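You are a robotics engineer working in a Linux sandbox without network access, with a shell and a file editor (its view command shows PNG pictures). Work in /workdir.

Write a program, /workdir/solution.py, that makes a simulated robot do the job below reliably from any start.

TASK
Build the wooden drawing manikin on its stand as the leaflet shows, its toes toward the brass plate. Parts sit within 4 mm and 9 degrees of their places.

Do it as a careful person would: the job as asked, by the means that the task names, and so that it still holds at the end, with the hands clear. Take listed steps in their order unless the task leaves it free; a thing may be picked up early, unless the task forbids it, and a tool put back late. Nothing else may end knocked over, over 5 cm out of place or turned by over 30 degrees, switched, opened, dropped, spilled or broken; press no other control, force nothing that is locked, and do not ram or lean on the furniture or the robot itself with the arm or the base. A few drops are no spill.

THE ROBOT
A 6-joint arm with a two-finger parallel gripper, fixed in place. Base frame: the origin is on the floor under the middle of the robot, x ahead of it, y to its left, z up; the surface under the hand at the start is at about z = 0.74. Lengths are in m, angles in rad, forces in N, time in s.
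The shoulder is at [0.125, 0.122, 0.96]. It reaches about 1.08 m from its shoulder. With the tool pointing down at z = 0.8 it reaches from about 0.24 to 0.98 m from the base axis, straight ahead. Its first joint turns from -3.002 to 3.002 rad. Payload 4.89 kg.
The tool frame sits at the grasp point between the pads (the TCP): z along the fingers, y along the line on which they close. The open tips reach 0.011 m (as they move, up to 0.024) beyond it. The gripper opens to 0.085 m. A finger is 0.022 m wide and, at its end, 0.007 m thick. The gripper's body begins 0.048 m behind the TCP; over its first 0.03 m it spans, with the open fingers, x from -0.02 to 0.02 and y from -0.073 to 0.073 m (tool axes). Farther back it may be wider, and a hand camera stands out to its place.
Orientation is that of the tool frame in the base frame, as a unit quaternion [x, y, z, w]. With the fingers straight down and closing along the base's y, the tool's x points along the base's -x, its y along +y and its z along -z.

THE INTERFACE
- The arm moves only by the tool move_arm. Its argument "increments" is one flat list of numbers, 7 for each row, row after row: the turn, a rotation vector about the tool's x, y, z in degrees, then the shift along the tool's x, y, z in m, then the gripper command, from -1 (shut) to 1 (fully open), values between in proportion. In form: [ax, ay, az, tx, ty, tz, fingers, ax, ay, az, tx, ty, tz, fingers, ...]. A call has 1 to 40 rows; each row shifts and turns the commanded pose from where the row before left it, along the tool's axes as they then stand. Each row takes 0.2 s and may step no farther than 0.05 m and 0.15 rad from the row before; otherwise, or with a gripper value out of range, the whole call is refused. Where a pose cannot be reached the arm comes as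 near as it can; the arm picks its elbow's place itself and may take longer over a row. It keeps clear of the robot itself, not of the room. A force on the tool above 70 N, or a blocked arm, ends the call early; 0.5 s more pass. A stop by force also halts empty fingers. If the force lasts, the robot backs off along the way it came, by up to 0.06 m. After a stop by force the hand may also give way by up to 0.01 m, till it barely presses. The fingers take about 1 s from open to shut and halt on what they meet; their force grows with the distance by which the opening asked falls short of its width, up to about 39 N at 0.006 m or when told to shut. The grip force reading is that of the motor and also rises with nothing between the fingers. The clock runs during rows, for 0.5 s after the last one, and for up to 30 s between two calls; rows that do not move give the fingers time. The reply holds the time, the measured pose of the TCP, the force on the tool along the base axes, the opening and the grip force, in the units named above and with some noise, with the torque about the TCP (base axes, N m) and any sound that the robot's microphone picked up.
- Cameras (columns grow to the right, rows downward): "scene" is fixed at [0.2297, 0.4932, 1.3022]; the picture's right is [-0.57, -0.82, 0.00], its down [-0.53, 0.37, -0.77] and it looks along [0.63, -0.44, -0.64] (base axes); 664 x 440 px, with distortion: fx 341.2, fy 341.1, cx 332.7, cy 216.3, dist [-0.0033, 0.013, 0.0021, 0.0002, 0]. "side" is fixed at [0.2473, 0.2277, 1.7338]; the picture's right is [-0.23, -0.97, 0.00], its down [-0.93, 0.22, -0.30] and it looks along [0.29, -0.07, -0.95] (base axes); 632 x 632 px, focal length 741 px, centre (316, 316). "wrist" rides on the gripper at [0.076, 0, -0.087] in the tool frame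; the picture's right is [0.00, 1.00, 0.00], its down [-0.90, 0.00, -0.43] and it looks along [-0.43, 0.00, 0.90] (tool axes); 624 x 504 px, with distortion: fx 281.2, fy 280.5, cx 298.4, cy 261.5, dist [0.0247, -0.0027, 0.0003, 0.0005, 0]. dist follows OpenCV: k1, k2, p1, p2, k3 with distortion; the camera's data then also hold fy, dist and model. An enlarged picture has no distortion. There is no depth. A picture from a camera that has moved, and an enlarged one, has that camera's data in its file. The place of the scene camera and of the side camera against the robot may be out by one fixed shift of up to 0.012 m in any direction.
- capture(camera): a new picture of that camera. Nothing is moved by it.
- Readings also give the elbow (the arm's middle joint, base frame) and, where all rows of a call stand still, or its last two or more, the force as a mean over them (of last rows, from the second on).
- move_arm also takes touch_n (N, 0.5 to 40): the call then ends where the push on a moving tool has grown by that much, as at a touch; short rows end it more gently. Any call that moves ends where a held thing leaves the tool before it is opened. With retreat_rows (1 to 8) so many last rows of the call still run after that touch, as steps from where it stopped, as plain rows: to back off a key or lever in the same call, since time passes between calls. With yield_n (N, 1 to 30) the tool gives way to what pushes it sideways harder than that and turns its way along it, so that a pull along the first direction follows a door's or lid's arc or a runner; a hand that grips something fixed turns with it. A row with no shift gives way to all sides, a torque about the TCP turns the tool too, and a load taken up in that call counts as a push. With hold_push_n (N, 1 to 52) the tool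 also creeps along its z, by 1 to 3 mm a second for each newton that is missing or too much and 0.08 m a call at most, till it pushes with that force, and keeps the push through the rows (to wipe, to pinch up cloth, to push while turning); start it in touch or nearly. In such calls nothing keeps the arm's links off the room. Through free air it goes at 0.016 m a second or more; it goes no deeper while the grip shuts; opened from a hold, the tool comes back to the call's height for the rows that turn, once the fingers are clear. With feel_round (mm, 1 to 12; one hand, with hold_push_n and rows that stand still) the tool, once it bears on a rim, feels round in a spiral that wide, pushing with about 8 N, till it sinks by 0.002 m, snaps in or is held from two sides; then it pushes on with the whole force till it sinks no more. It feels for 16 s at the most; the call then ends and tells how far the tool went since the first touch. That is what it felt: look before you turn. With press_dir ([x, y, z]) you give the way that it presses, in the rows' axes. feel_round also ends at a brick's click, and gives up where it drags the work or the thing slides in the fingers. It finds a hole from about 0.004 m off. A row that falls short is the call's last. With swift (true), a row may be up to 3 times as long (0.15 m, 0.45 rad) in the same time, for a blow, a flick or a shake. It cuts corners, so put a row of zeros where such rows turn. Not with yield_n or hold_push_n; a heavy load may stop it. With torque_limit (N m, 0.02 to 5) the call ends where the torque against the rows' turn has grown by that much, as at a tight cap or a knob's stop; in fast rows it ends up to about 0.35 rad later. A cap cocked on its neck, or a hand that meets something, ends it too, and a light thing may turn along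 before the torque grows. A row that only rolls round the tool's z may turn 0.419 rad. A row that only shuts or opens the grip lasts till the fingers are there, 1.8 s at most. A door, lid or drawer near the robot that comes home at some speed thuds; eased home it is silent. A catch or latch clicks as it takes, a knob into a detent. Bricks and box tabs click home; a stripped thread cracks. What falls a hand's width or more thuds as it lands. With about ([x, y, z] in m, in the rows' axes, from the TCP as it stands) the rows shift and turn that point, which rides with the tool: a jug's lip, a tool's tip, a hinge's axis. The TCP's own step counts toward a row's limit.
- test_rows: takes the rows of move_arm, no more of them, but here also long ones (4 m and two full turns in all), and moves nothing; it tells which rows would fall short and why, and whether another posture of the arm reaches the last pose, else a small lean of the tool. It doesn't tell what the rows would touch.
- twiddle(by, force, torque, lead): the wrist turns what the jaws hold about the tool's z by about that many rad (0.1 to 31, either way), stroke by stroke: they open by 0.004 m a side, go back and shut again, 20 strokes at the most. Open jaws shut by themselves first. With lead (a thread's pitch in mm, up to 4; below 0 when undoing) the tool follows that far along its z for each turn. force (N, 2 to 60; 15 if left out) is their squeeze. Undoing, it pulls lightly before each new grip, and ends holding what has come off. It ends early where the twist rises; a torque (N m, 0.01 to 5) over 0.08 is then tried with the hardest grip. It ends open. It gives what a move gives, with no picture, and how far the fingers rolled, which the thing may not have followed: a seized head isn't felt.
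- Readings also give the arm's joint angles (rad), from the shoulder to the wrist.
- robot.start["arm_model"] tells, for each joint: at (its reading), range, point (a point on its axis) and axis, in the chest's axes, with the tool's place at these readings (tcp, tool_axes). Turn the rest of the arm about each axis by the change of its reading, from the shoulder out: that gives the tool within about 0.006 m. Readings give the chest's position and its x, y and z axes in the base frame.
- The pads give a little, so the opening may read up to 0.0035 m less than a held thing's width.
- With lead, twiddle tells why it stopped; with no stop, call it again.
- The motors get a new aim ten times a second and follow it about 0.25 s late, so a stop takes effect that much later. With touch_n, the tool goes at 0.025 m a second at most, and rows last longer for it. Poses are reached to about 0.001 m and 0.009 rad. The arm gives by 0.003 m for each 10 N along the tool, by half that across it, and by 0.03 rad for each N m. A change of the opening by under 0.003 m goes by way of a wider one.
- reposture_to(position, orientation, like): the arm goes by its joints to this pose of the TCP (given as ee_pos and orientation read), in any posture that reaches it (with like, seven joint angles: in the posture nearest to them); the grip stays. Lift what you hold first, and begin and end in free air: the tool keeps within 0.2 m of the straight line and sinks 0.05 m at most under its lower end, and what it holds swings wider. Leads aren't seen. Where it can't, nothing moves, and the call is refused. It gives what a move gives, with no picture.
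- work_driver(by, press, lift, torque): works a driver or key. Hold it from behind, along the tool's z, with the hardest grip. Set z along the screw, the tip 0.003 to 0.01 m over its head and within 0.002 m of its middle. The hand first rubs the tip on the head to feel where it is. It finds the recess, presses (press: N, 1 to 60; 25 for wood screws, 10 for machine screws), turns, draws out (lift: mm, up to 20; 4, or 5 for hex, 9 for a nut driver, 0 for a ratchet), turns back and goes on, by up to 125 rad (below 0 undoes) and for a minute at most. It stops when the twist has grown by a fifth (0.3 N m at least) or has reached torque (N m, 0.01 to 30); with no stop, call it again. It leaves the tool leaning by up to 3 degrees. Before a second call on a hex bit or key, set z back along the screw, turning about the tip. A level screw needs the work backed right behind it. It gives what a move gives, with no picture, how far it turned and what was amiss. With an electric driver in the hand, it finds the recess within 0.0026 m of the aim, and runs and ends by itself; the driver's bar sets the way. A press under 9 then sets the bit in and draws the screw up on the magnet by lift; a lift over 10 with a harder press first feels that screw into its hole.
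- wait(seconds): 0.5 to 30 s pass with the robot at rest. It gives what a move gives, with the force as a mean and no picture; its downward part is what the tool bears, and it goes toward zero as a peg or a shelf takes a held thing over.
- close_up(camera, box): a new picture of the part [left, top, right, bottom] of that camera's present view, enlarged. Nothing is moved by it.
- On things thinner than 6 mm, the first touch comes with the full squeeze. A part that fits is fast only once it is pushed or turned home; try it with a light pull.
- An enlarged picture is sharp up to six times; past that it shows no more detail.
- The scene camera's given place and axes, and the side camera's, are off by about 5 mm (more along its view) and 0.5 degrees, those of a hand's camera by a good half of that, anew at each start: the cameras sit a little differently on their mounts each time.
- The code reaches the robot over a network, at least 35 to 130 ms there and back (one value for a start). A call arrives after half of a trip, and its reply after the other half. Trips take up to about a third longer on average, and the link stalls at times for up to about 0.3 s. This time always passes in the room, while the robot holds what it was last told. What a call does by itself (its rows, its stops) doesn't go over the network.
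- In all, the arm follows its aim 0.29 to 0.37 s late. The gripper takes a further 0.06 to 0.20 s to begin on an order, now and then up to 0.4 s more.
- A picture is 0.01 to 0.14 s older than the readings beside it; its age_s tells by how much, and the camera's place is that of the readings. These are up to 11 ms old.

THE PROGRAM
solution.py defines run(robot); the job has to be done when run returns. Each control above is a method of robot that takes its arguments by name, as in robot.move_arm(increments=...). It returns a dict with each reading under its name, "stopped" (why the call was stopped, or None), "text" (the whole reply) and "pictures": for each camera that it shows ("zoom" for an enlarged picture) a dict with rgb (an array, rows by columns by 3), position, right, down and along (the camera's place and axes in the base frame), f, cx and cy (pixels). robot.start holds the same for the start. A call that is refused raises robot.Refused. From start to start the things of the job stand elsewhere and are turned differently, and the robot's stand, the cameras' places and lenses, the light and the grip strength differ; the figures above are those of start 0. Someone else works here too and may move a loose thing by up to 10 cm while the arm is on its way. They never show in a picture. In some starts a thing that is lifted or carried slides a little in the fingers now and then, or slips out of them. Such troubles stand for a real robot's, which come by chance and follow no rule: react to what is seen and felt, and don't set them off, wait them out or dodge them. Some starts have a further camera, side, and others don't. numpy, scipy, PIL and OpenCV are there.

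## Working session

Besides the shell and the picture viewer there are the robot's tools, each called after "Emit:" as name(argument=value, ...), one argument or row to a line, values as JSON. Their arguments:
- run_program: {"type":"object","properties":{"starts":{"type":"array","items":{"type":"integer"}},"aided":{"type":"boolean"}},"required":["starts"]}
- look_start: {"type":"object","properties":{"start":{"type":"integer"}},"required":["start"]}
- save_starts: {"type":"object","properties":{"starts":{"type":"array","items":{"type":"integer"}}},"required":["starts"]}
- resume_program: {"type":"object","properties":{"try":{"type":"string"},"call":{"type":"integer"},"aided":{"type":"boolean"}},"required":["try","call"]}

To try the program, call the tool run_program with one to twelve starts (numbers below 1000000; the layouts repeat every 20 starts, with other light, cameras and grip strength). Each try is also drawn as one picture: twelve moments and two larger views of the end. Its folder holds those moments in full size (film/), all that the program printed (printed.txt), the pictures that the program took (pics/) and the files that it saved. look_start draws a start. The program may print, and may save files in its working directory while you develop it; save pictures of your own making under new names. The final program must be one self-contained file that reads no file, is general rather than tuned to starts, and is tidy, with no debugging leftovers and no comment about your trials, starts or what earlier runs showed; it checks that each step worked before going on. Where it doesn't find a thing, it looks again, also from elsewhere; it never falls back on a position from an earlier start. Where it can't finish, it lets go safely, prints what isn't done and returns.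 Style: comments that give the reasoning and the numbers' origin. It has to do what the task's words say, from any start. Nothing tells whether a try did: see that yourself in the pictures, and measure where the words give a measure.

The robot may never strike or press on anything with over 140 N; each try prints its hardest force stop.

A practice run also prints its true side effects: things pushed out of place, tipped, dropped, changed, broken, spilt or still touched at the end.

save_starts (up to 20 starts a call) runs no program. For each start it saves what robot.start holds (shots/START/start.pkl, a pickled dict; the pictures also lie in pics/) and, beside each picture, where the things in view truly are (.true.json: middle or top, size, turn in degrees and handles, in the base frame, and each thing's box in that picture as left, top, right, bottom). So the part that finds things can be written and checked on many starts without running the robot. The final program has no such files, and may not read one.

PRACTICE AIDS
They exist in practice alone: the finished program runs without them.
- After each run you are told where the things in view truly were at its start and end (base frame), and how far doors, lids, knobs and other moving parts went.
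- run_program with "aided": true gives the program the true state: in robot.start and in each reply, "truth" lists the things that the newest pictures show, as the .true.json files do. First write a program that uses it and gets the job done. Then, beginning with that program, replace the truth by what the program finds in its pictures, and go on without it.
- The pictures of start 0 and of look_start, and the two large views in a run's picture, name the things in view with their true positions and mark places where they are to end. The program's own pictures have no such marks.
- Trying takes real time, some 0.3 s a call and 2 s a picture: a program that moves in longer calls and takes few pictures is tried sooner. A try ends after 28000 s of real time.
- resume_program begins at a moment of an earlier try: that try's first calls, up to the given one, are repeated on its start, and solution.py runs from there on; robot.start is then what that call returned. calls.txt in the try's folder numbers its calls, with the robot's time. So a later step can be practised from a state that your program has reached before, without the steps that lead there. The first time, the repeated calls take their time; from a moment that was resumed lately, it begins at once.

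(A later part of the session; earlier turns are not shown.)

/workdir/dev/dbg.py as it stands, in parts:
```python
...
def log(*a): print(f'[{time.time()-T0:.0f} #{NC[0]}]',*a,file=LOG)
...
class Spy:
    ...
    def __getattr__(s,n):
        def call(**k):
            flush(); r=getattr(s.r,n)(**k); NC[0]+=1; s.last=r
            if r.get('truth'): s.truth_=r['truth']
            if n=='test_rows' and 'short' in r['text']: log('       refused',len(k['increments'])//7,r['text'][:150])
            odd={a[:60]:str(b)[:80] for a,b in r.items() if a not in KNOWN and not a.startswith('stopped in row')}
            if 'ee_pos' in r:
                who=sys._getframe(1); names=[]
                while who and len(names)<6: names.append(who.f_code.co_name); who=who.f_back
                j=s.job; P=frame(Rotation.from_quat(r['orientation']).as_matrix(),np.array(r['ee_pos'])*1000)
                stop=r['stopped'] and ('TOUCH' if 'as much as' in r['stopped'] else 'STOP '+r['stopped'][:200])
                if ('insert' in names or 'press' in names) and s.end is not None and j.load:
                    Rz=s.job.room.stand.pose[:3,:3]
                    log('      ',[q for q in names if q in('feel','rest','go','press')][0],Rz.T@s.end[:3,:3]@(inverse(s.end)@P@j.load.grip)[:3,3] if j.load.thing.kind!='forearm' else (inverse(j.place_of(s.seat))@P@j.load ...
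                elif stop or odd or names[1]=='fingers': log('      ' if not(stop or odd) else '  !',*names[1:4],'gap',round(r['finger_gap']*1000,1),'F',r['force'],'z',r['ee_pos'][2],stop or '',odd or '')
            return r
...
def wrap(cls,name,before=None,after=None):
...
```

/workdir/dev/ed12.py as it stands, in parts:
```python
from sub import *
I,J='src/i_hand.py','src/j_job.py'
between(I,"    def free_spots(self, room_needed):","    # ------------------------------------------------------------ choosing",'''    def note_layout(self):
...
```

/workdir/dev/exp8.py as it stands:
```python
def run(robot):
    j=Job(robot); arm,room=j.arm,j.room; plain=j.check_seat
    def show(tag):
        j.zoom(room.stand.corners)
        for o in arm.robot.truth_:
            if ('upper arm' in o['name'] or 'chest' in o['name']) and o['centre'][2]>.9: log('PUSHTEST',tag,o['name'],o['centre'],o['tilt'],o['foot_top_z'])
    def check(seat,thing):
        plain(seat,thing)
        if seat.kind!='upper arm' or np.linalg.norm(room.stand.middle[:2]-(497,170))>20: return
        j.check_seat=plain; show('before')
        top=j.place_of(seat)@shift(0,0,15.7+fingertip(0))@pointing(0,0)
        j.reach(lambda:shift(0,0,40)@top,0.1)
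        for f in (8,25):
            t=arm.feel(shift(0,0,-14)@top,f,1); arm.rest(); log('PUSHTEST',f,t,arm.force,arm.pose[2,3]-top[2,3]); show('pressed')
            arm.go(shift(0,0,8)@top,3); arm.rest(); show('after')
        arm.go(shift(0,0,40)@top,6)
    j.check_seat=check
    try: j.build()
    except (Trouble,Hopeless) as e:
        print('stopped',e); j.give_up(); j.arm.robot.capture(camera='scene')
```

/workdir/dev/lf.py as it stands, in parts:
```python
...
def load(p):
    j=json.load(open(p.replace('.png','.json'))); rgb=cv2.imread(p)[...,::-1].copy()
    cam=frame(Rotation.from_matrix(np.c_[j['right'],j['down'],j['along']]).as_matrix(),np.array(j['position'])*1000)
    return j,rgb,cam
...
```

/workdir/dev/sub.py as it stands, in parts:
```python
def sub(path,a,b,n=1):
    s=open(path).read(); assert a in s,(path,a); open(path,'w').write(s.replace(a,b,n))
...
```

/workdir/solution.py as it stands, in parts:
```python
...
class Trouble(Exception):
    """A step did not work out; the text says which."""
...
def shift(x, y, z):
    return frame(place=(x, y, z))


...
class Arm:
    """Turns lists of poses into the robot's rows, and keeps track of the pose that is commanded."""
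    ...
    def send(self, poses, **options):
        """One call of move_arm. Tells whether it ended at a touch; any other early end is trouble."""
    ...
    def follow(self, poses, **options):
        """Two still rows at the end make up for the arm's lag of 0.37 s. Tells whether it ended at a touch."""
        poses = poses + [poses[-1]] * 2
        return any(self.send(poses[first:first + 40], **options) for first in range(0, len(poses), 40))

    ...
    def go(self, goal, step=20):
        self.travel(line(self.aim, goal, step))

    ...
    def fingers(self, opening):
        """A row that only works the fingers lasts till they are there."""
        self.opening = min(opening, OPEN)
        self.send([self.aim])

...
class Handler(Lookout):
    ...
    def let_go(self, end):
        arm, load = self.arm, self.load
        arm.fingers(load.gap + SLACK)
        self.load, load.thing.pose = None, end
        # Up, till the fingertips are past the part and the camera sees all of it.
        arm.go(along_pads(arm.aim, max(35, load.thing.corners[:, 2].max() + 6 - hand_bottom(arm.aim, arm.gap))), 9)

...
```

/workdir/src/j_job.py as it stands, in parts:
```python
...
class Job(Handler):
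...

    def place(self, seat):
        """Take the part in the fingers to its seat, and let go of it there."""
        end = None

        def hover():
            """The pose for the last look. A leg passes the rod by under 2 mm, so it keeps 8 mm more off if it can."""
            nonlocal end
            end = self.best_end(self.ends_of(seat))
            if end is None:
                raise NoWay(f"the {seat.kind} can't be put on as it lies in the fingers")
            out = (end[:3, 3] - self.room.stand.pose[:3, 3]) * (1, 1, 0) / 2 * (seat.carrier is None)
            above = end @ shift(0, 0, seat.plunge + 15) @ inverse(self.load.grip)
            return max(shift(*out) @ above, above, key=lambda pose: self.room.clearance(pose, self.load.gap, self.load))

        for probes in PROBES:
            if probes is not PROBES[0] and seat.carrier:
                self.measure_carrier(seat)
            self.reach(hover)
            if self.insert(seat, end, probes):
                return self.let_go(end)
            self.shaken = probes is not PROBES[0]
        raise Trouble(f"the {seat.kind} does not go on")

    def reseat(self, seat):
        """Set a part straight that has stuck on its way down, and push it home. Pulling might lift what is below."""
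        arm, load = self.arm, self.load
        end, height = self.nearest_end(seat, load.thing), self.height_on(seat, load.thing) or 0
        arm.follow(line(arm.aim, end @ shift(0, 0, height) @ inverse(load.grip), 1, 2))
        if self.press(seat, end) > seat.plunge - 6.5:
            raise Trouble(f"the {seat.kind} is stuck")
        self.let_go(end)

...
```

```bash
cd /workdir; cat src/e_fit.py
```

```text
# ---------------------------------------------------------------- fitting shapes to pictures

def first_hit(pieces, origin, rays):
    """Which of the (piece, pose) each ray meets first; -1 for none."""
    nearest, which = np.full(len(rays), np.inf), np.full(len(rays), -1)
    rays = rays / np.linalg.norm(rays, axis=1, keepdims=True)
    for index, (piece, pose) in enumerate(pieces):
        offset = moved(pose, piece.middle) - origin
        near = np.flatnonzero(offset @ offset - (rays @ offset) ** 2 < piece.radius ** 2)
        if len(near):
            reach = piece.entry(moved(inverse(pose), origin), rays[near] @ pose[:3, :3])
            closer = reach < nearest[near]
            nearest[near[closer]], which[near[closer]] = reach[closer], index
    return which


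def posed(things):
    return [(piece, thing.pose) for thing in things for piece in thing.shape.pieces]


def silhouette(view, camera, pieces):
    mask = np.zeros(view.rgb.shape[:2], np.uint8)
    for piece, pose in pieces:
        points = moved(inverse(camera) @ pose, piece.points)
        if points[:, 2].max() > 15:
            corners = np.clip(view.pixels(points), -3e4, 3e4).round().astype(np.int32)
            cv2.fillConvexPoly(mask, cv2.convexHull(corners), 1)
    return mask


def outline(view, camera, own, others, spacing):
    """Points on the visible edges of the pieces in own: in the base frame, in the picture, normals, colours."""
    found = []
    for index, (piece, pose) in enumerate(own):
        points = moved(inverse(camera) @ pose, piece.points)
        if points[:, 2].min() < 15:
            continue
        pixels = view.pixels(points)
        ring = cv2.convexHull(pixels.astype(np.float32), returnPoints=False)[:, 0]
        sides = np.roll(pixels[ring], -1, 0) - pixels[ring]
        lengths = np.linalg.norm(sides, axis=1)
        ends = np.cumsum(lengths)
        along = np.arange(spacing / 2, ends[-1], spacing)
        side = np.searchsorted(ends, along)
        share = (1 - (ends[side] - along) / lengths[side])[:, None]
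        a, b = points[ring[side]], points[np.roll(ring, -1)[side]]
        share = share / b[:, 2:] / ((1 - share) / a[:, 2:] + share / b[:, 2:])   # perspective
        spots = a + share * (b - a)
        at = view.pixels(spots)
        normals = sides[side, ::-1] * [1, -1] / lengths[side, None]
        normals *= np.sign(((at - pixels[ring].mean(0)) * normals).sum(1))[:, None]
        inside = np.all((at > 4) & (at < view.size - 5), axis=1)
        found.append((spots[inside], at[inside], normals[inside], np.full(inside.sum(), index)))
    if not found:
        return np.zeros((0, 3)), np.zeros((0, 2)), np.zeros((0, 2)), []
    spots, at, normals, index = map(np.concatenate, zip(*found))
    pieces = own + others + [(piece, view.tool) for piece in finger_pieces(round(view.gap))]
    probes = np.vstack([at - 1.5 * normals, at + 2.5 * normals])
    within, beyond = np.split(first_hit(pieces, camera[:3, 3], view.rays(probes) @ camera[:3, :3].T), 2)
    colours = np.array([piece.colour for piece, _ in pieces] + ["none"])
    seen = (within == index) & (colours[beyond] != colours[index]) & (colours[beyond] != "hand")
    return moved(camera, spots[seen]), at[seen], normals[seen], colours[index[seen]]


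def tones(rgb):
    """Yellowness, redness and brightness. Pale wood is yellow by 20 to 35 in light or shade; the rest by about 0."""
    return rgb @ np.array([[-0.6, 1, 1 / 3], [1.6, -1, 1 / 3], [-1, 0, 1 / 3]], np.float32)


# How much it speaks for a colour's edge that its inside is yellower, redder, brighter; or less so than its outside.
# This keeps an outline off the rim of the shadow next to it, which is the sharper edge in brightness alone.
EDGE_SIGNS = {"wood": (1, 0, 0.12, 0, 0, 0.02), "brass": (1, 0, 0.12, 0, 0, 0.02), "dark": (0, 1, 0.02, 0.5, 0, 0.04),
              "hole": (0, 0, 0.03, 0.3, 0, 0.3), "steel": (0, 0, 0.15, 0.5, 0.5, 0.15),
              "blue": (0, 0, 0.02, 0.3, 1, 0.1), "paper": (0, 0, 0.15, 0.3, 0.3, 0.03), "none": (0,) * 6}


def edges_across(view, at, normals, colours, reach):
    """The four clearest edges within reach pixels along each normal: their offsets, and their strengths (0 to 1)."""
    blur = max(0.8, reach / 10)
    picture = cv2.GaussianBlur(view.rgb.astype(np.float32), (0, 0), blur)
    step = 0.6 * blur
    offsets = np.arange(-int(reach / step) - 3, int(reach / step) + 4) * step
    colour = 0
    for aside in (-1.5, 0, 1.5):   # three lines side by side quieten the grain of wood and sensor
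        scan = (at + aside * blur * normals[:, ::-1] * [1, -1])[:, None] + offsets[:, None] * normals[:, None]
        colour = colour + cv2.remap(picture, scan.astype(np.float32), None, cv2.INTER_LINEAR,
                                    borderMode=cv2.BORDER_REPLICATE) / 3
    slope = np.linalg.norm(colour[:, 2:] - colour[:, :-2], axis=2)
    inward = tones(colour[:, :-4] - colour[:, 4:])
    signs = np.array([EDGE_SIGNS[name] for name in colours])
    change = (np.maximum(np.dstack([inward, -inward]), 0) * signs[:, None]).sum(2)
    before, here, after = slope[:, :-2], slope[:, 1:-1], slope[:, 2:]
    change = np.where((here > before) & (here >= after), change, 0)
    place = offsets[2:-2] + step * np.clip((before - after) / 2 / np.minimum(before - 2 * here + after, -1e-6), -1, 1)
    best = np.argsort(-change, axis=1)[:, :4]
    change = np.take_along_axis(change, best, 1)
    strength = change ** 2 / (change ** 2 + 3 ** 2) * change / np.maximum(change[:, :1], 1e-6)
    return np.take_along_axis(place, best, 1), strength


class Fit:
    """Moves a rigid group of things, and if asked the camera's mount, till their edges lie on those in the views.

    freedom is how far the group may be off (x, y, z in mm, then turns about them in degrees), in the axes and
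    about the origin of pivot; doubt is how far its edges may be off, in mm. The outcome: change (to be put before
    the things' poses), mount, match (the share of the expected edge that is found in its place), worst (that
    share in the view that agrees least) and points (how many points of the edge were in view).
    """

    def __init__(self, things, others, views, mount, pivot, freedom, doubt, mount_freedom=(0, 0)):
        self.things, self.others, self.views = things, posed(others), views
        self.pivot, self.given_mount = pivot, mount
        # Each view may be off sideways by 0.15 mm (the readings' rounding), its edges by 0.4 px (glare, blur).
        self.scale = np.r_[freedom[:3], np.radians(freedom[3:]), [mount_freedom[0]] * 3,
                           [np.radians(mount_freedom[1])] * 3, [0.15, 0.15, 0.4] * len(views)]
        self.state = np.zeros(len(self.scale))
        while True:
            self.round(doubt)
            if doubt < 0.3:
                break
            doubt /= 2

    @property
    def change(self):
        return self.pivot @ twist((self.state * self.scale)[:6]) @ inverse(self.pivot)

    @property
    def mount(self):
        return self.given_mount @ twist((self.state * self.scale)[6:12])

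    def measure(self, number, doubt):
        """For one view: the edges near the outline, and how the outline moves with the state."""
        view, values = self.views[number], self.state * self.scale
        column = 12 + 3 * number
        camera = view.tool @ self.mount @ shift(*values[column:column + 2], 0)
        own = [(piece, self.change @ pose) for piece, pose in posed(self.things)]
        spots, at, normals, colours = outline(view, camera, own, self.others, 5)
        if len(at) < 5:
            return None
        local = moved(inverse(camera), spots)
        zoom = view.f / local[:, 2]
        pull = zoom[:, None] * np.c_[normals, -(normals * local[:, :2]).sum(1) / local[:, 2]]
        pivot = self.change @ self.pivot
        turned_pull = pull @ camera[:3, :3].T @ self.pivot[:3, :3]
        slope = np.zeros((len(at), len(values)))
        slope[:, :6] = np.c_[turned_pull, np.cross((spots - pivot[:3, 3]) @ self.pivot[:3, :3], turned_pull)]
        slope[:, 6:12] = -np.c_[pull, np.cross(local, pull)]
        slope[:, column:column + 3] = np.c_[-pull[:, :2], np.ones(len(at))]
        reach = max(3.0, 1.6 * doubt * np.median(zoom))
        offsets, strength = edges_across(view, at + values[column + 2] * normals, normals, colours, reach)
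        # The shapes are good to 0.1 mm, an edge to 0.5 px; no view counts for more than 40 independent points.
        noise = np.hypot(0.5, 0.1 * zoom)
        return slope * self.scale, offsets, strength, np.full(len(at), reach), noise, \
            np.full(len(at), min(1, 40 / len(at)))

    def round(self, doubt):
        measured = [m for m in (self.measure(number, doubt) for number in range(len(self.views))) if m]
        self.match, self.worst, self.points = 0.0, 0.0, 0
        if not measured:
            return
        slope, offsets, strength, reach, noise, share = map(np.concatenate, zip(*measured))
        step = np.zeros(len(self.state))
        for narrowing in (0.6, 0.6, 0.45, 0.45, 0.3, 0.3, 0.2, 0.2):
            # Each point is drawn to its edges by how near and how clear they are; one with none has no say.
            width = np.maximum(narrowing * reach, noise)
            miss = offsets - (slope @ step)[:, None]
            draw = strength * np.exp(-0.5 * (miss / width[:, None]) ** 2)
            total = draw.sum(1) + 1e-9
            weight = share * total / (total + 0.15) / np.maximum(noise, width / 2) ** 2
            normal = slope.T @ (slope * weight[:, None]) + np.eye(len(step))
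            step = np.linalg.solve(normal, slope.T @ (weight * (draw * offsets).sum(1) / total) - self.state)
        self.state = self.state + step
        miss = np.abs(offsets - (slope @ step)[:, None])
        found = ((miss < 2 * noise[:, None]) & (strength > 0.2)).any(1)
        self.match, self.points = np.average(found, weights=share), len(found)
        self.worst = min(part.mean() for part in np.split(found, np.cumsum([len(m[0]) for m in measured])[:-1]))


def sharp_edges(view):
    """A map that is 0 off thin edges. On them it is a complex number with twice their angle, so that an edge
    stays the same where light and dark swap, and with a size near 1 for a step of over 5 % in brightness."""
    picture = cv2.GaussianBlur(view.rgb.astype(np.float32), (0, 0), 1.6)
    square = ((cv2.Sobel(picture, -1, 1, 0) + 1j * cv2.Sobel(picture, -1, 0, 1)) ** 2).mean(2)
    steep, angle = np.sqrt(np.abs(square)), np.angle(square) / 2
    rows, columns = np.indices(steep.shape, np.float32)

    def beside(step):
        return np.maximum(*[cv2.remap(steep, columns + s * np.cos(angle), rows + s * np.sin(angle), cv2.INTER_LINEAR)
                            for s in (-step, step)])

    # Soft shading is as steep 4 px aside. At this blur, Sobel gives twice the height of a step.
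    rise = (steep - beside(4)) / 2 / (picture.mean(2) + 25)
    return np.where((steep >= beside(1)) & (rise > 0.025), np.exp(2j * angle) * rise ** 2 / (rise ** 2 + 0.05 ** 2), 0)


def grid(*spans):
    return np.array(list(itertools.product(*[np.linspace(*span) for span in spans])))


def motions(shifts, turns, centre):
    """Poses that turn about centre by rotation vectors in degrees, and then shift."""
    poses = np.tile(np.eye(4), (len(turns), 1, 1))
    poses[:, :3, :3] = Rotation.from_rotvec(np.radians(turns)).as_matrix()
    poses[:, :3, 3] = shifts
    return shift(*centre) @ poses @ shift(*np.negative(centre))


# Round parts can also roll between the pads, which shows only in their peg, slot or flat hand:
# (the centre of that roll, how far it may go about each axis, the height above which the part isn't round).
# The forearm tapers by 4.6 degrees, and can rock by as much on its widest ring.
ROLLS = {"upper arm": ((26, 0, 7.62), (36, 0, 0), 14.3), "waist ball": ((0, 0, 9), (36, 36, 36), 17.5),
         "forearm": ((0, 0, 13.9), (5, 5, 45), 41)}
STILL = np.eye(4)


class Likeness:
    """The sharp edges of a part as it lies in the fingers, as points in the tool frame. A later picture is held
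    against these rather than against the shape, whose fit from one close picture may be 2 mm off along the view."""

    def __init__(self, view, mount, thing, grip):
        self.mount, self.grip = mount, grip
        self.centre, self.spans, height = ROLLS.get(thing.kind, (None, None, np.inf))
        self.distance = np.linalg.norm(moved(grip, thing.shape.middle) - mount[:3, 3])
        part = [(piece, grip) for piece in thing.shape.pieces]
        hand = [(piece, STILL) for piece in finger_pieces(round(view.gap))]
        margin = int(0.8 * view.f / self.distance) + 1   # the outline may lie 0.8 mm outside the expected one
        edges = sharp_edges(view) * cv2.dilate(silhouette(view, mount, part), np.ones((2 * margin - 1,) * 2))
        rows, columns = np.nonzero(edges)
        at, marks = np.c_[columns, rows], edges[rows, columns]

        def depths(pieces, aside=(0, 0)):
            rays = view.rays(at + aside) @ mount[:3, :3].T
            return np.min([piece.entry(moved(inverse(pose), mount[:3, 3]), rays @ pose[:3, :3])
                           for piece, pose in pieces], axis=0)

        depth, fingers = depths(part), depths(hand)
        beside = np.min([depths(part, aside * margin) for aside in grid((-1, 1, 3), (-1, 1, 3))], axis=0)
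        depth = np.minimum(np.where(np.isinf(depth), beside, depth), 1e4)
        # Each edge is kept as two points one pixel apart, so that its direction turns with the part.
        angle = np.angle(marks) / 2
        strokes = np.stack([moved(mount, view.rays(ends) * depth[:, None])
                            for ends in (at, at + np.c_[-np.sin(angle), np.cos(angle)])])

        def some(weights):
            total = np.cumsum(weights * (depth < np.minimum(fingers, 1e4)) * np.abs(marks))
            return np.searchsorted(total, np.linspace(0.001, 0.999, 300) * total[-1]) if total.any() else []

        # The pads let it slide only up and down the picture, so edges that run across count most.
        on_top, chosen = moved(inverse(grip), strokes[0])[:, 2] > height, some(1 + 3 * np.sin(angle) ** 2)
        self.strokes, self.on_top, self.top = strokes[:, chosen], on_top[chosen], strokes[:, some(on_top)]

    def agreement(self, view, edges, blur, strokes, poses):
        """For each of the poses that move the strokes: the share that then lie within blur (mm) of a like edge."""
        blur *= view.f / self.distance
        field = cv2.GaussianBlur(np.dstack([edges.real, edges.imag]).astype(np.float32), (0, 0), blur) * blur * 4
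        scores = []
        for some in np.array_split(inverse(self.mount) @ poses, len(poses) // 1000 + 1):
            starts, ends = view.pixels(strokes[:, None] @ some[:, :3, :3].transpose(0, 2, 1) + some[:, None, :3, 3])
            found = cv2.remap(field, starts.astype(np.float32), None, cv2.INTER_LINEAR)
            x, y = (ends - starts).transpose(2, 0, 1)
            alike = (found[..., 0] * (y * y - x * x) - found[..., 1] * 2 * x * y) / (x * x + y * y)
            scores.append(np.clip(alike, 0, 1).mean(1))
        return np.concatenate(scores)

    def slide(self, view, edges, roll):
        """The part's motion along the pads on top of that roll, STILL if clearly none; and its score."""
        down = unit(-view.tool[2, :3] * (1, 0, 1))
        strokes = np.where(self.on_top[:, None], moved(roll, self.strokes), self.strokes)

        def best(blur, values):
            """Of rows of (down, level, swing about the middle of the pads)."""
            poses = motions(values[:, :2] @ [down, np.cross(down, (0, 1, 0))], values[:, 2:] * (0, 1, 0), (0, 0, 5))
            # Where the picture leaves it open, the likelier motion is the one that gravity would give.
            scores = self.agreement(view, edges, blur, strokes, poses) - np.abs(values) @ (0.002, 0.012, 0.005)
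            return scores.max(), values[scores.argmax()], poses[scores.argmax()]

        score, rough, _ = best(0.4, grid((-6, 18, 41), (-8, 8, 17), (-24, 24, 17)))
        unmoved = best(0.4, np.zeros((1, 3)))[0] + 0.08
        if score < max(unmoved, 0.3):   # below 0.3, the best place is one of chance
            return STILL, unmoved
        return best(0.15, rough + grid((-1.2, 1.2, 13), (-1.5, 1.5, 13), (-3, 3, 13)))[2], score

    def roll(self, view, edges, slide):
        """The roll that it has made on top of that slide, STILL if clearly none."""
        steps = np.minimum(3, np.divide(self.spans, 5))

        def best(blur, turns):
            poses = self.grip @ motions(0, turns, self.centre) @ inverse(self.grip)
            scores = self.agreement(view, edges, blur, self.top, slide @ poses)
            scores -= 0.01 * np.linalg.norm(turns / np.maximum(steps, 1), axis=1)
            return scores.max(), turns[scores.argmax()], poses[scores.argmax()]

        score, rough, _ = best(0.3, grid(*[(-span, span, int(2 * span / (step or 1)) + 1)
                                           for span, step in zip(self.spans, steps)]))
        if score < best(0.3, np.zeros((1, 3)))[0] + 0.08:
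            return STILL
        return best(0.15, rough + grid(*[(-step, step, 9 if step else 1) for step in steps]))[2]

    def new_grip(self, view):
        """The part's pose in the tool frame if it has moved in the fingers, else None; and how well it is known."""
        if not self.strokes.size:
            return None, 1
        edges = sharp_edges(view)
        found = [(*self.slide(view, edges, STILL), STILL)]
        # A roll may pass for a slide and the other way round, so look for them in both orders.
        for slide in [found[0][0]] + [STILL] * (found[0][0] is not STILL) if self.top.size else []:
            if (roll := self.roll(view, edges, slide)) is not STILL:
                found.append((*self.slide(view, edges, roll), roll))
        slide, score, roll = max(found, key=lambda way: way[1] + 0.01 * (way[2] is not STILL))
        return None if slide is STILL and roll is STILL else slide @ roll @ self.grip, score
```

```bash
cd /workdir; sed 's/free.*\] |//' /tmp/e3.txt /tmp/e4.txt | sed 's/ ok [0-9]*s//g' | cut -c1-260; sed -n '120,200p' dev/dbg.py; cat dev/exp1.py
```

```text
1  foot@144 w47>0 | shin@89 w20>86 w20>0 | thigh@141 w25>0 | pelvis@162 w58>99 w58>0 | chest@140 w13>0 | upper arm@148 w15>89 w71>0 | forearm@55 w15>94 w15>0
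5  foot@238 w47>0 | shin@58 w20>0 | thigh@108 w25>86 w25>0 | pelvis@213 w58>0 | chest@316 w13>0 | upper arm@137 w71>0 | forearm@213 w15>0
6  foot@141 w47>0 | shin@258 other w25>0 w68>86 w20>0 | thigh@186 w25>0 | waist ball@68 w18>90 w26>0 | head@94 w29>0 | upper arm@165 w71>0 | forearm@272 w15>0
13  foot@295 w47>0 | shin@93 w20>0 | thigh@83 w25>86 w25>0 | pelvis@216 w58>99 w58>0 | chest@154 w67>83 w13>0 | upper arm@154 w71>0 | forearm@137 w15>94 w15>0
15  foot@140 w47>0 | shin@130 w20>86 w20>0 | thigh@205 other w25>0 w25>0 | pelvis@150 w58>99 w58>0 | chest@131 w13>0 | upper arm@147 w15>89 w71>0 | forearm@123 w15>0
16  foot@68 w47>90 w47>0 | shin@152 w20>86 w20>0 | thigh@166 w25>0 | waist ball@63 w26>0 | head@97 w40>96 w29>0 | upper arm@206 w71>0 | forearm@178 w15>0
def verdict(s):
    """true middles of the built parts less their nominal ones, in the true stand's frame"""
    tr=s.arm.robot.truth_
    st=[o for o in tr or [] if o['name'].endswith('stand')]
    if not st: return
    P=upright(np.array(st[0]['centre'])*1000,st[0]['yaw'])@shift(*-SHAPES['stand'].middle); P[2,3]=st[0]['foot_top_z'][0]*1000
    def nominal(q): return (nominal(q.carrier) if q.carrier else P)@q.pose
    for q in s.seats:
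        c=[(np.array(o['centre'])*1000-moved(nominal(q),SHAPES[q.kind].middle),o) for o in tr if q.kind in o['name']]
        if c:
            d,o=min(c,key=lambda x:np.linalg.norm(x[0])); log('VERDICT',q.kind,np.round(P[:3,:3].T@d,1),'' if ALIKE[q.kind] is ROUND else round(wrapped(o['yaw']-yaw_of(nominal(q)),360/len(ALIKE[q.kind])),1))
wrap(Job,'inspect',lambda s:log('===== inspect'),lambda s,r:log('inspected'))
_is_home=Job.is_home
def is_home(s,seat,thing):
    r=_is_home(s,seat,thing); flush(); off=inverse(s.nearest_end(seat,thing)@seat.sag)@thing.pose
    log('home' if r else 'NOT HOME',seat.kind,np.round(d6(off),1)); return r
Job.is_home=is_home
def b_build(s,r):
    s.arm.picture(); s.arm.robot.capture(camera='scene'); verdict(s)
wrap(Job,'build',None,b_build)
wrap(Handler,'shove',lambda s,t,g,w:log('SHOVE',t.kind,np.round(t.middle),'way',np.round(w),'lean',round(lean_of(t.pose@g.tool@about('x',180)))),lambda s,r,t,g,w:(s.zoom(t.corners),log('SHOVED by',*terr(s,t))))
wrap(Handler,'turn_stand',lambda s,a:log('TURN STAND',a,round(yaw_of(s.room.stand.pose),1)))
_bo=Lookout.back_out
def bo(s):
    n=NC[0]; _bo(s)
    if NC[0]>n: log('BACKED OUT',np.round(s.arm.pose[:3,3]))
Lookout.back_out=bo
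def run(robot):
    j=Job(robot)
    try: j.build()
    except (Trouble,Hopeless) as e: print('stopped',e); j.give_up()
```

```bash
cd /workdir; ls -d runs/02[5-9]* | tr '\n' ' '; echo; d=$(ls -d runs/029*243* | head -1); awk '/===== forearm/{f=1} f' $d/log.txt | grep -v "^\S* \S* fit.*\(stand_has\|find_turn\|held\)" | cut -c1-170 | head -90
```

```text
runs/025_start221 runs/025_start228 runs/025_start229 runs/025_start234 runs/025_start236 runs/025_start247 runs/026_start221 runs/026_start223 runs/026_start226 runs/026_start228 runs/026_start234 runs/026_start237 runs/027_start244 runs/027_start246 runs/027_start249 runs/027_start259 runs/028_start244 runs/029_start240 runs/029_start241 runs/029_start243 runs/029_start245 runs/029_start252 runs/029_start257 
[1202 #433] ===== forearm
[1207 #436] fit122 follow_play chest [ 0.17  0.22  0.02 -0.02  0.03  1.49] match 1.00 62 T [ 0.8 -0.7 -0.7] yaw -0.8
[1208 #437] fit123 follow_play upper arm [-0.02  0.04 -0.01  0.    0.   -0.27] match 1.00 145 T [ 0.9 -0.3 -0.7] yaw -0.5
[1208 #437] arms chest [-0.4 -0. ] 1.3 upper arm [41.5  1. ] 1.0 upper arm [-42.5  -1. ] 1.3
[1215 #437] take forearm [ 601. -122.  785.] lean 0 cost 0 w 14.9 pitch 0 com [0. 0. 1.]
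[1225 #441]        fingers reach come_over gap 24.0 F [0.1, 0.3, -0.3] z 0.8545  
[1229 #444] fit126 come_over forearm [ 0.89  0.02 -0.    0.    0.   -0.22] match 0.93 167 T [-0.5 -0.1 -0.7] yaw 0.2
[1234 #447]        fingers take _ gap 14.3 F [-0.2, -0.2, -0.4] z 0.7798  
[1264 #457]        feel [ 0.43 -0.48 12.01] F [-0.12  0.1  -0.23]  
[1271 #458]        feel [ 0.09 -0.52  7.38] F [0.45 0.98 0.2 ] TOUCH 
[1278 #459]        rest [ 0.08 -0.52  7.48] F [ 0.27 -0.07  0.13]  
[1293 #461]        go [-0.   -0.32 12.29] F [-0.01  0.04 -0.03]  
[1293 #461] insert -> False calls 5 [ 0.78 -0.3  12.26]
[1301 #464] fit132 follow_play chest [-0.41 -0.41  0.01  0.01 -0.01 -0.79] match 0.96 46 T [ 0.2 -0.7 -0.8] yaw -0.0
[1302 #465] fit133 follow_play upper arm [-0.29  0.12 -0.01 -0.01  0.    0.32] match 1.00 147 T [-0.  -0.  -0.7] yaw -0.0
[1302 #465] arms chest [-0.   0.4] 0.5 upper arm [41.6  0.9] 0.5 upper arm [-42.1   0.1] 0.5
[1321 #473]        feel [ 0.25  0.03 12.91] F [ 0.15  0.02 -0.03]  
[1328 #474]        feel [-0.02  0.84  7.58] F [0.43 0.13 0.4 ] TOUCH 
[1337 #475]        rest [-0.02  0.84  7.58] F [ 0.49  0.26 -0.06]  
[1352 #477]        go [ 0.12 -0.24 12.6 ] F [ 0.12 -0.07  0.05]  
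[1354 #478]        feel [-1.91  0.04 12.27] F [0.01 0.06 0.11]  
[1363 #479]        feel [-1.26  0.03  6.5 ] F [-0.29 -0.13 -1.1 ] TOUCH 
[1373 #480]        rest [-1.18  0.1   6.41] F [-0.11  0.02  0.28]  
[1390 #482]        go [-1.6   0.17 11.89] F [ 0.18 -0.16  0.13]  
[1391 #483]        feel [ 1.52  0.34 12.09] F [ 0.05 -0.06 -0.2 ]  
[1407 #484]        feel [ 1.62  0.1  -2.93] F [1.46 0.55 0.81] TOUCH 
[1410 #485] insert -> True calls 13 [ 1.42  0.11 -3.03]
[1423 #486]        fingers let_go place gap 23.3 F [0.7, -0.4, 0.2] z 1.0146  
[1426 #488] fit141 check_seat forearm [-0.12 -0.38 -0.89 -0.21  0.76  0.23] match 0.98 136 T [0.4 0.4 0.3] yaw -0.3
[1426 #488] home forearm [-0.1 -0.4 -0.9 -0.2  0.8  0.2]
[1426 #488] ===== forearm
[1431 #491] fit142 follow_play chest [ 0.04  0.04 -0.01  0.   -0.    0.  ] match 0.98 65 T [ 0.2  0.3 -0.7] yaw -0.0
[1432 #492] fit143 follow_play upper arm [-0.52 -0.05 -0.   -0.01 -0.    0.12] match 0.91 124 T [ 0.2 -0.3 -0.6] yaw -0.1
[1432 #492] arms chest [-0.1  0.4] 0.5 upper arm [41.6  0.9] 0.5 upper arm [-41.6   0.1] 0.6
[1436 #492] take forearm [ 542. -137.  785.] lean 0 cost 0 w 14.9 pitch 0 com [0. 0. 1.]
[1446 #496]        fingers reach come_over gap 23.3 F [-0.4, -0.5, 0.2] z 1.0684  
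[1454 #499] fit146 come_over forearm [ 1.04  0.47 -0.    0.    0.   -0.22] match 0.95 168 T [-0.4  0.  -0.7] yaw 0.2
[1461 #502]        fingers take _ gap 14.6 F [0.6, -0.1, -0.3] z 0.7814  
[1494 #512]        feel [-1.34  0.93 12.48] F [ 0.16 -0.22  0.02]  
[1506 #513]        feel [-1.11 -0.33 -0.23] F [-1.06 -0.04  0.4 ] TOUCH 
[1509 #514] insert -> True calls 3 [ 1.12  0.34 -0.16]
[1520 #515]        fingers let_go place gap 24.3 F [-0.4, 0.1, 0.7] z 1.019  
[1524 #517] fit152 check_seat forearm [ 0.7   0.51 -0.72  0.68 -0.08  0.51] match 0.97 35 T [-0.8 -0.1  0.2] yaw 0.3
[1524 #517] home forearm [ 0.7  0.5 -0.7  0.7 -0.1  0.5]
[1524 #517] ===== inspect
[1524 #517] MEASURE STAND
[1577 #540] fit154 measure_stand stand [ 0.04  0.05  0.    0.    0.   -0.06] match 0.84 worst 0.73 3498 T [ 0.5  0.1 -0.7] [ 0. -0.  0. -0. -0.  0.]
[1577 #540] stand [ 423.52 -358.06  856.75] -43.4 table 740.25
[1588 #543] fit155 follow_play chest [-0.13 -0.14 -0.01  0.01 -0.   -0.25] match 0.99 74 T [-0.   0.3 -0.7] yaw 0.2
[1589 #544] fit156 follow_play upper arm [-0.34  0.23 -0.01  0.   -0.    0.06] match 0.95 108 T [-0.  -0.3 -0.7] yaw 0.1
[1589 #544] arms chest [0.1 0.5] 0.2 upper arm [41.4  1.1] 0.4 upper arm [-41.5   0.4] 0.4
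[1593 #547] fit157 follow_play chest [ 0.19  0.13 -0.01  0.    0.01  0.18] match 1.00 89 T [ 0.2  0.3 -0.7] yaw 0.0
[1594 #548] fit158 follow_play upper arm [ 0.25  0.04 -0.   -0.01  0.   -0.3 ] match 0.98 132 T [ 0.3  0.4 -0.5] yaw 0.2
[1594 #548] arms chest [-0.1  0.4] 0.4 upper arm [41.2  1.1] 0.5 upper arm [-41.9   0.1] 0.2
[1608 #558] fit159 examine head [ -0.06  -0.97  -6.58 -10.03  -0.44  -2.53] match 0.91 worst 0.84 145 T [ 0.4 -0.5 -0.7] of [0.91 0.9  0.9  0.17 0.89 0.91 0.91 0.91]
[1608 #558] home head [-0.1  0.1 -0.7 -0.3 -0.1 -2.4]
[1608 #558] fit160 examine forearm [ 0.23  0.04 -0.21 -0.11 -0.12 28.65] match 0.94 worst 0.93 188 T [ 0.4 -0.3 -0.4] yaw 1.3 of [0.93 0.93 0.93 0.88 0.27 0.94 0.87 0.59 
[1608 #558] home forearm [ 0.2 -0.1 -0.2 -0.1 -0.1 -0.9]
[1609 #558] fit161 examine forearm [ 1.14 -0.3  -5.61  0.27 -9.44  0.79] match 0.78 worst 0.61 186 T [-0.2 -0.2 -0.7] yaw 0.4 of [0.77 0.77 0.77 0.78 0.27 0.56 0.27 0.78 
[1609 #558] home forearm [ 0.2 -0.3  0.2  0.3  0.5  0.7]
[1609 #558] inspected
[1613 #560] VERDICT foot [-0.5 -0.4 -0. ] 1.0
[1613 #560] VERDICT foot [-0.4 -0.5 -0. ] 0.0
[1613 #560] VERDICT shin [0.4 0.1 0. ] 
[1613 #560] VERDICT shin [-0.9 -0.   0. ] 
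[1613 #560] VERDICT thigh [-0.3 -0.6  0. ] 
[1613 #560] VERDICT thigh [-0.9 -0.   0. ] 
[1613 #560] VERDICT pelvis [ 0.1 -0.3 -0. ] 1.0
[1613 #560] VERDICT waist ball [-0.6  0.4 -0. ] 1.0
[1613 #560] VERDICT chest [-0.6  0.4 -0.6] 1.0
[1613 #560] VERDICT head [ 0.1 -0.3 -1.1] 
[1613 #560] VERDICT upper arm [-1.1 -0.6 -1.4] 1.0
[1613 #560] VERDICT upper arm [-0.1  1.3 -1.4] 1.0
[1613 #560] VERDICT forearm [-2.8 -2.2 -3.1] 2.0
[1613 #560] VERDICT forearm [ 2.3  2.2 -3.1] 1.0
```

```bash
cd /workdir; cat > dev/exp9.py <<'E'
def run(robot):
    arm=Arm(robot); np.set_printoptions(precision=2,suppress=True,linewidth=200)
    for k in range(6): arm.go(shift(0,0,10*(-1)**k)@arm.aim)
    for size in (0,0.05,0.2,0.5,1,2):
        errs=[]
        for k in range(10):
            arm.follow([shift(0,size*(-1)**k,0)@arm.aim]); errs.append((arm.pose-arm.aim)[:3,3])
        errs=np.array(errs); print(size,'y',errs[:,1],'std',errs.std(0))
    errs=[]
    for k in range(10):
        arm.fingers(60+6*(k%2)); errs.append((arm.pose-arm.aim)[:3,3])
    errs=np.array(errs); print('fingers','y',errs[:,1],'std',errs.std(0))
    errs=[]
    for k in range(10):
        arm.send([shift(0,0.5*(-1)**k,0)@arm.aim]); errs.append((arm.pose-arm.aim)[:3,3])
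    errs=np.array(errs); print('send','y',errs[:,1],'std',errs.std(0))
E
cat src/[a-c]_*.py dev/exp9.py > solution.py; free -m | head -2
```

```text
               total        used        free      shared  buff/cache   available
Mem:            3987         481        3451          13         300        3505
```

Emit:
run_program(
  starts=[0],
  aided=true,
)

```text
start 0: the program ran to its end; ended at 108 s after 86 calls; force stops 0; side effects: none; picture: runs/030_start0/film.png
truly, at the start (base frame, m): manikin stand middle [0.497, 0.17, 0.856], turned -88.0 degrees; manikin foot middle [0.431, 0.043, 0.75], turned 51.0 degrees; manikin foot middle [0.324, 0.052, 0.75], turned 56.0 degrees; manikin shin middle [0.551, 0.36, 0.786], turned -106.0 degrees; manikin shin middle [0.651, 0.457, 0.786], turned -106.0 degrees; manikin thigh middle [0.635, 0.399, 0.787], turned -106.0 degrees; manikin thigh middle [0.618, 0.341, 0.787], turned -106.0 degrees; manikin pelvis middle [0.523, -0.206, 0.754], turned -27.0 degrees; manikin waist ball middle [0.625, -0.061, 0.749], turned 112.0 degrees; manikin chest middle [0.616, 0.099, 0.773], turned -75.0 degrees; manikin head middle [0.551, -0.002, 0.76], turned 165.0 degrees; manikin upper arm middle [0.49, -0.069, 0.752], turned -86.0 degrees; manikin forearm middle [0.584, 0.476, 0.784], turned -106.0 degrees; manikin upper arm middle [0.35, -0.089, 0.752], turned -107.0 degrees; manikin forearm middle [0.568, 0.418, 0.784], turned -106.0 degrees; leaflet middle [0.789, -0.051, 0.873], turned -93.0 degrees
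truly, at the end (base frame, m): manikin stand middle [0.497, 0.17, 0.856], turned -88.0 degrees; manikin foot middle [0.431, 0.043, 0.75], turned 51.0 degrees; manikin foot middle [0.324, 0.052, 0.75], turned 56.0 degrees; manikin shin middle [0.551, 0.36, 0.786], turned -106.0 degrees; manikin shin middle [0.651, 0.457, 0.786], turned -106.0 degrees; manikin thigh middle [0.635, 0.399, 0.787], turned -106.0 degrees; manikin thigh middle [0.618, 0.341, 0.787], turned -106.0 degrees; manikin pelvis middle [0.523, -0.206, 0.754], turned -27.0 degrees; manikin waist ball middle [0.625, -0.061, 0.749], turned 112.0 degrees; manikin chest middle [0.616, 0.099, 0.773], turned -75.0 degrees; manikin head middle [0.551, -0.002, 0.76], turned 165.0 degrees; manikin upper arm middle [0.49, -0.069, 0.752], turned -86.0 degrees; manikin forearm middle [0.584, 0.476, 0.784], turned -106.0 degrees; manikin upper arm middle [0.35, -0.089, 0.752], turned -107.0 degrees; manikin forearm middle [0.568, 0.418, 0.784], turned -106.0 degrees; leaflet middle [0.789, -0.051, 0.873], turned -93.0 degrees
0 y [0.25 0.25 0.25 0.25 0.25 0.25 0.25 0.25 0.25 0.25] std [0.05 0.   0.  ]
0.05 y [0.2  0.25 0.2  0.25 0.2  0.25 0.2  0.25 0.2  0.25] std [0.05 0.02 0.  ]
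0.2 y [0.05 0.25 0.05 0.25 0.05 0.25 0.05 0.25 0.05 0.25] std [0.04 0.1  0.  ]
0.5 y [-0.25  0.25 -0.25  0.25 -0.25  0.25 -0.25  0.25 -0.25 -0.55] std [0.29 0.28 0.06]
1 y [-0.25 -0.45 -0.15 -0.05 -0.15  0.05 -0.15 -0.15 -0.25 -0.05] std [0.26 0.13 0.37]
2 y [ 0.35  0.05 -0.75  0.05 -0.65 -0.15 -0.55  0.05 -0.75 -0.25] std [0.19 0.37 0.37]
fingers y [-0.25 -0.25 -0.25 -0.25 -0.25 -0.25 -0.25 -0.25 -0.25 -0.25] std [0. 0. 0.]
send y [-0.75 -0.25 -0.75 -0.25 -0.75 -0.25 -0.75 -0.25 -0.75 -0.35] std [0.09 0.24 0.36]
```

```bash
cd /workdir; PYTHONPATH=dev python3 - <<'E'
from sub import *
sub('src/j_job.py','''    def place(self, seat):
''','''    def release(self, seat, end):
        """Let go of a part on its seat. Fitting a forearm turns the chest within its play on the rod, and each degree
        of that puts both hands 1.6 mm off. So first ease a forearm back in line, as finely as the arm can move."""
        arm, back = self.arm, self.room.stand.pose[:3, 1]
        for _ in range(4 if seat.kind == "forearm" else 0):
            held = (arm.pose @ self.load.grip)[:3, 3]
            off = back @ (held - seat.carrier.carrier.part.pose[:3, 3])
            if abs(off) < 0.4:
                break
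            arm.follow([shift(*-back * off + (0, 0, max(0, end[2, 3] - held[2]))) @ arm.aim])
        self.let_go(end)

    def place(self, seat):
''')
sub('src/j_job.py','''                return self.let_go(end)
            self.shaken''','''                return self.release(seat, end)
            self.shaken''')
sub('src/j_job.py','''            raise Trouble(f"the {seat.kind} is stuck")
        self.let_go(end)''','''            raise Trouble(f"the {seat.kind} is stuck")
        self.release(seat, end)''')
sub('dev/dbg.py',"if ('insert' in names or 'press' in names) and s.end",'''if 'release' in names and 'let_go' not in names: log('LINE UP',j.room.stand.pose[:3,:3].T@((P@j.load.grip)[:3,3]-s.seat.carrier.carrier.part.pose[:3,3]),'F',r['force'])
                elif ('insert' in names or 'press' in names) and s.end''')
E
cat >> dev/dbg.py <<'E'
def b_rel(s,seat,end):
    if seat.kind=='forearm': log('LINE UP from',s.room.stand.pose[:3,:3].T@((s.arm.pose@s.load.grip)[:3,3]-seat.carrier.carrier.part.pose[:3,3]))
wrap(Job,'release',b_rel)
E
awk 'length>120' src/*.py; sed 's/free.*\] |//' /tmp/e3.txt /tmp/e4.txt | sed 's/ ok [0-9]*s//g' | cut -c1-260 | grep -v "^\(1\|5\|6\|13\|15\|16\) "; cat src/[a-y]_*.py dev/dbg.py dev/exp8.py > solution.py; python3 -c "import ast;ast.parse(open('solution.py').read())"; pgrep -fa dry6
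```

```text
7  foot@167 w20>90 w47>0 | shin@87 w20>86 w20>0 | thigh@80 w70>86 w25>0 | pelvis@113 w58>99 w58>0 | chest@316 w13>0 | upper arm@73 w15>89 w71>0 | forearm@223 w65>94 w15>0
8  foot@203 w47>0 | shin@131 w20>0 | thigh@136 w25>0 | waist ball@280 w26>0 | head@74 w29>0 | upper arm@160 w71>0 | forearm@373 w15>94 w15>0
17  foot@43 w20>90 w47>0 | shin@94 w68>86 w20>0 | thigh@149 w25>0 | pelvis@239 w58>99 w58>0 | chest@136 w13>0 | upper arm@123 w15>89 w71>0 | forearm@187 w15>94 w15>0
18  foot@162 w47>0 | shin@256 other w25>0 w68>86 w20>0 | thigh@243 w25>0 | waist ball@84 w18>90 w26>0 | head@134 w29>96 w29>0 | upper arm@196 w71>0 | forearm@307 w15>94 w15>0
```

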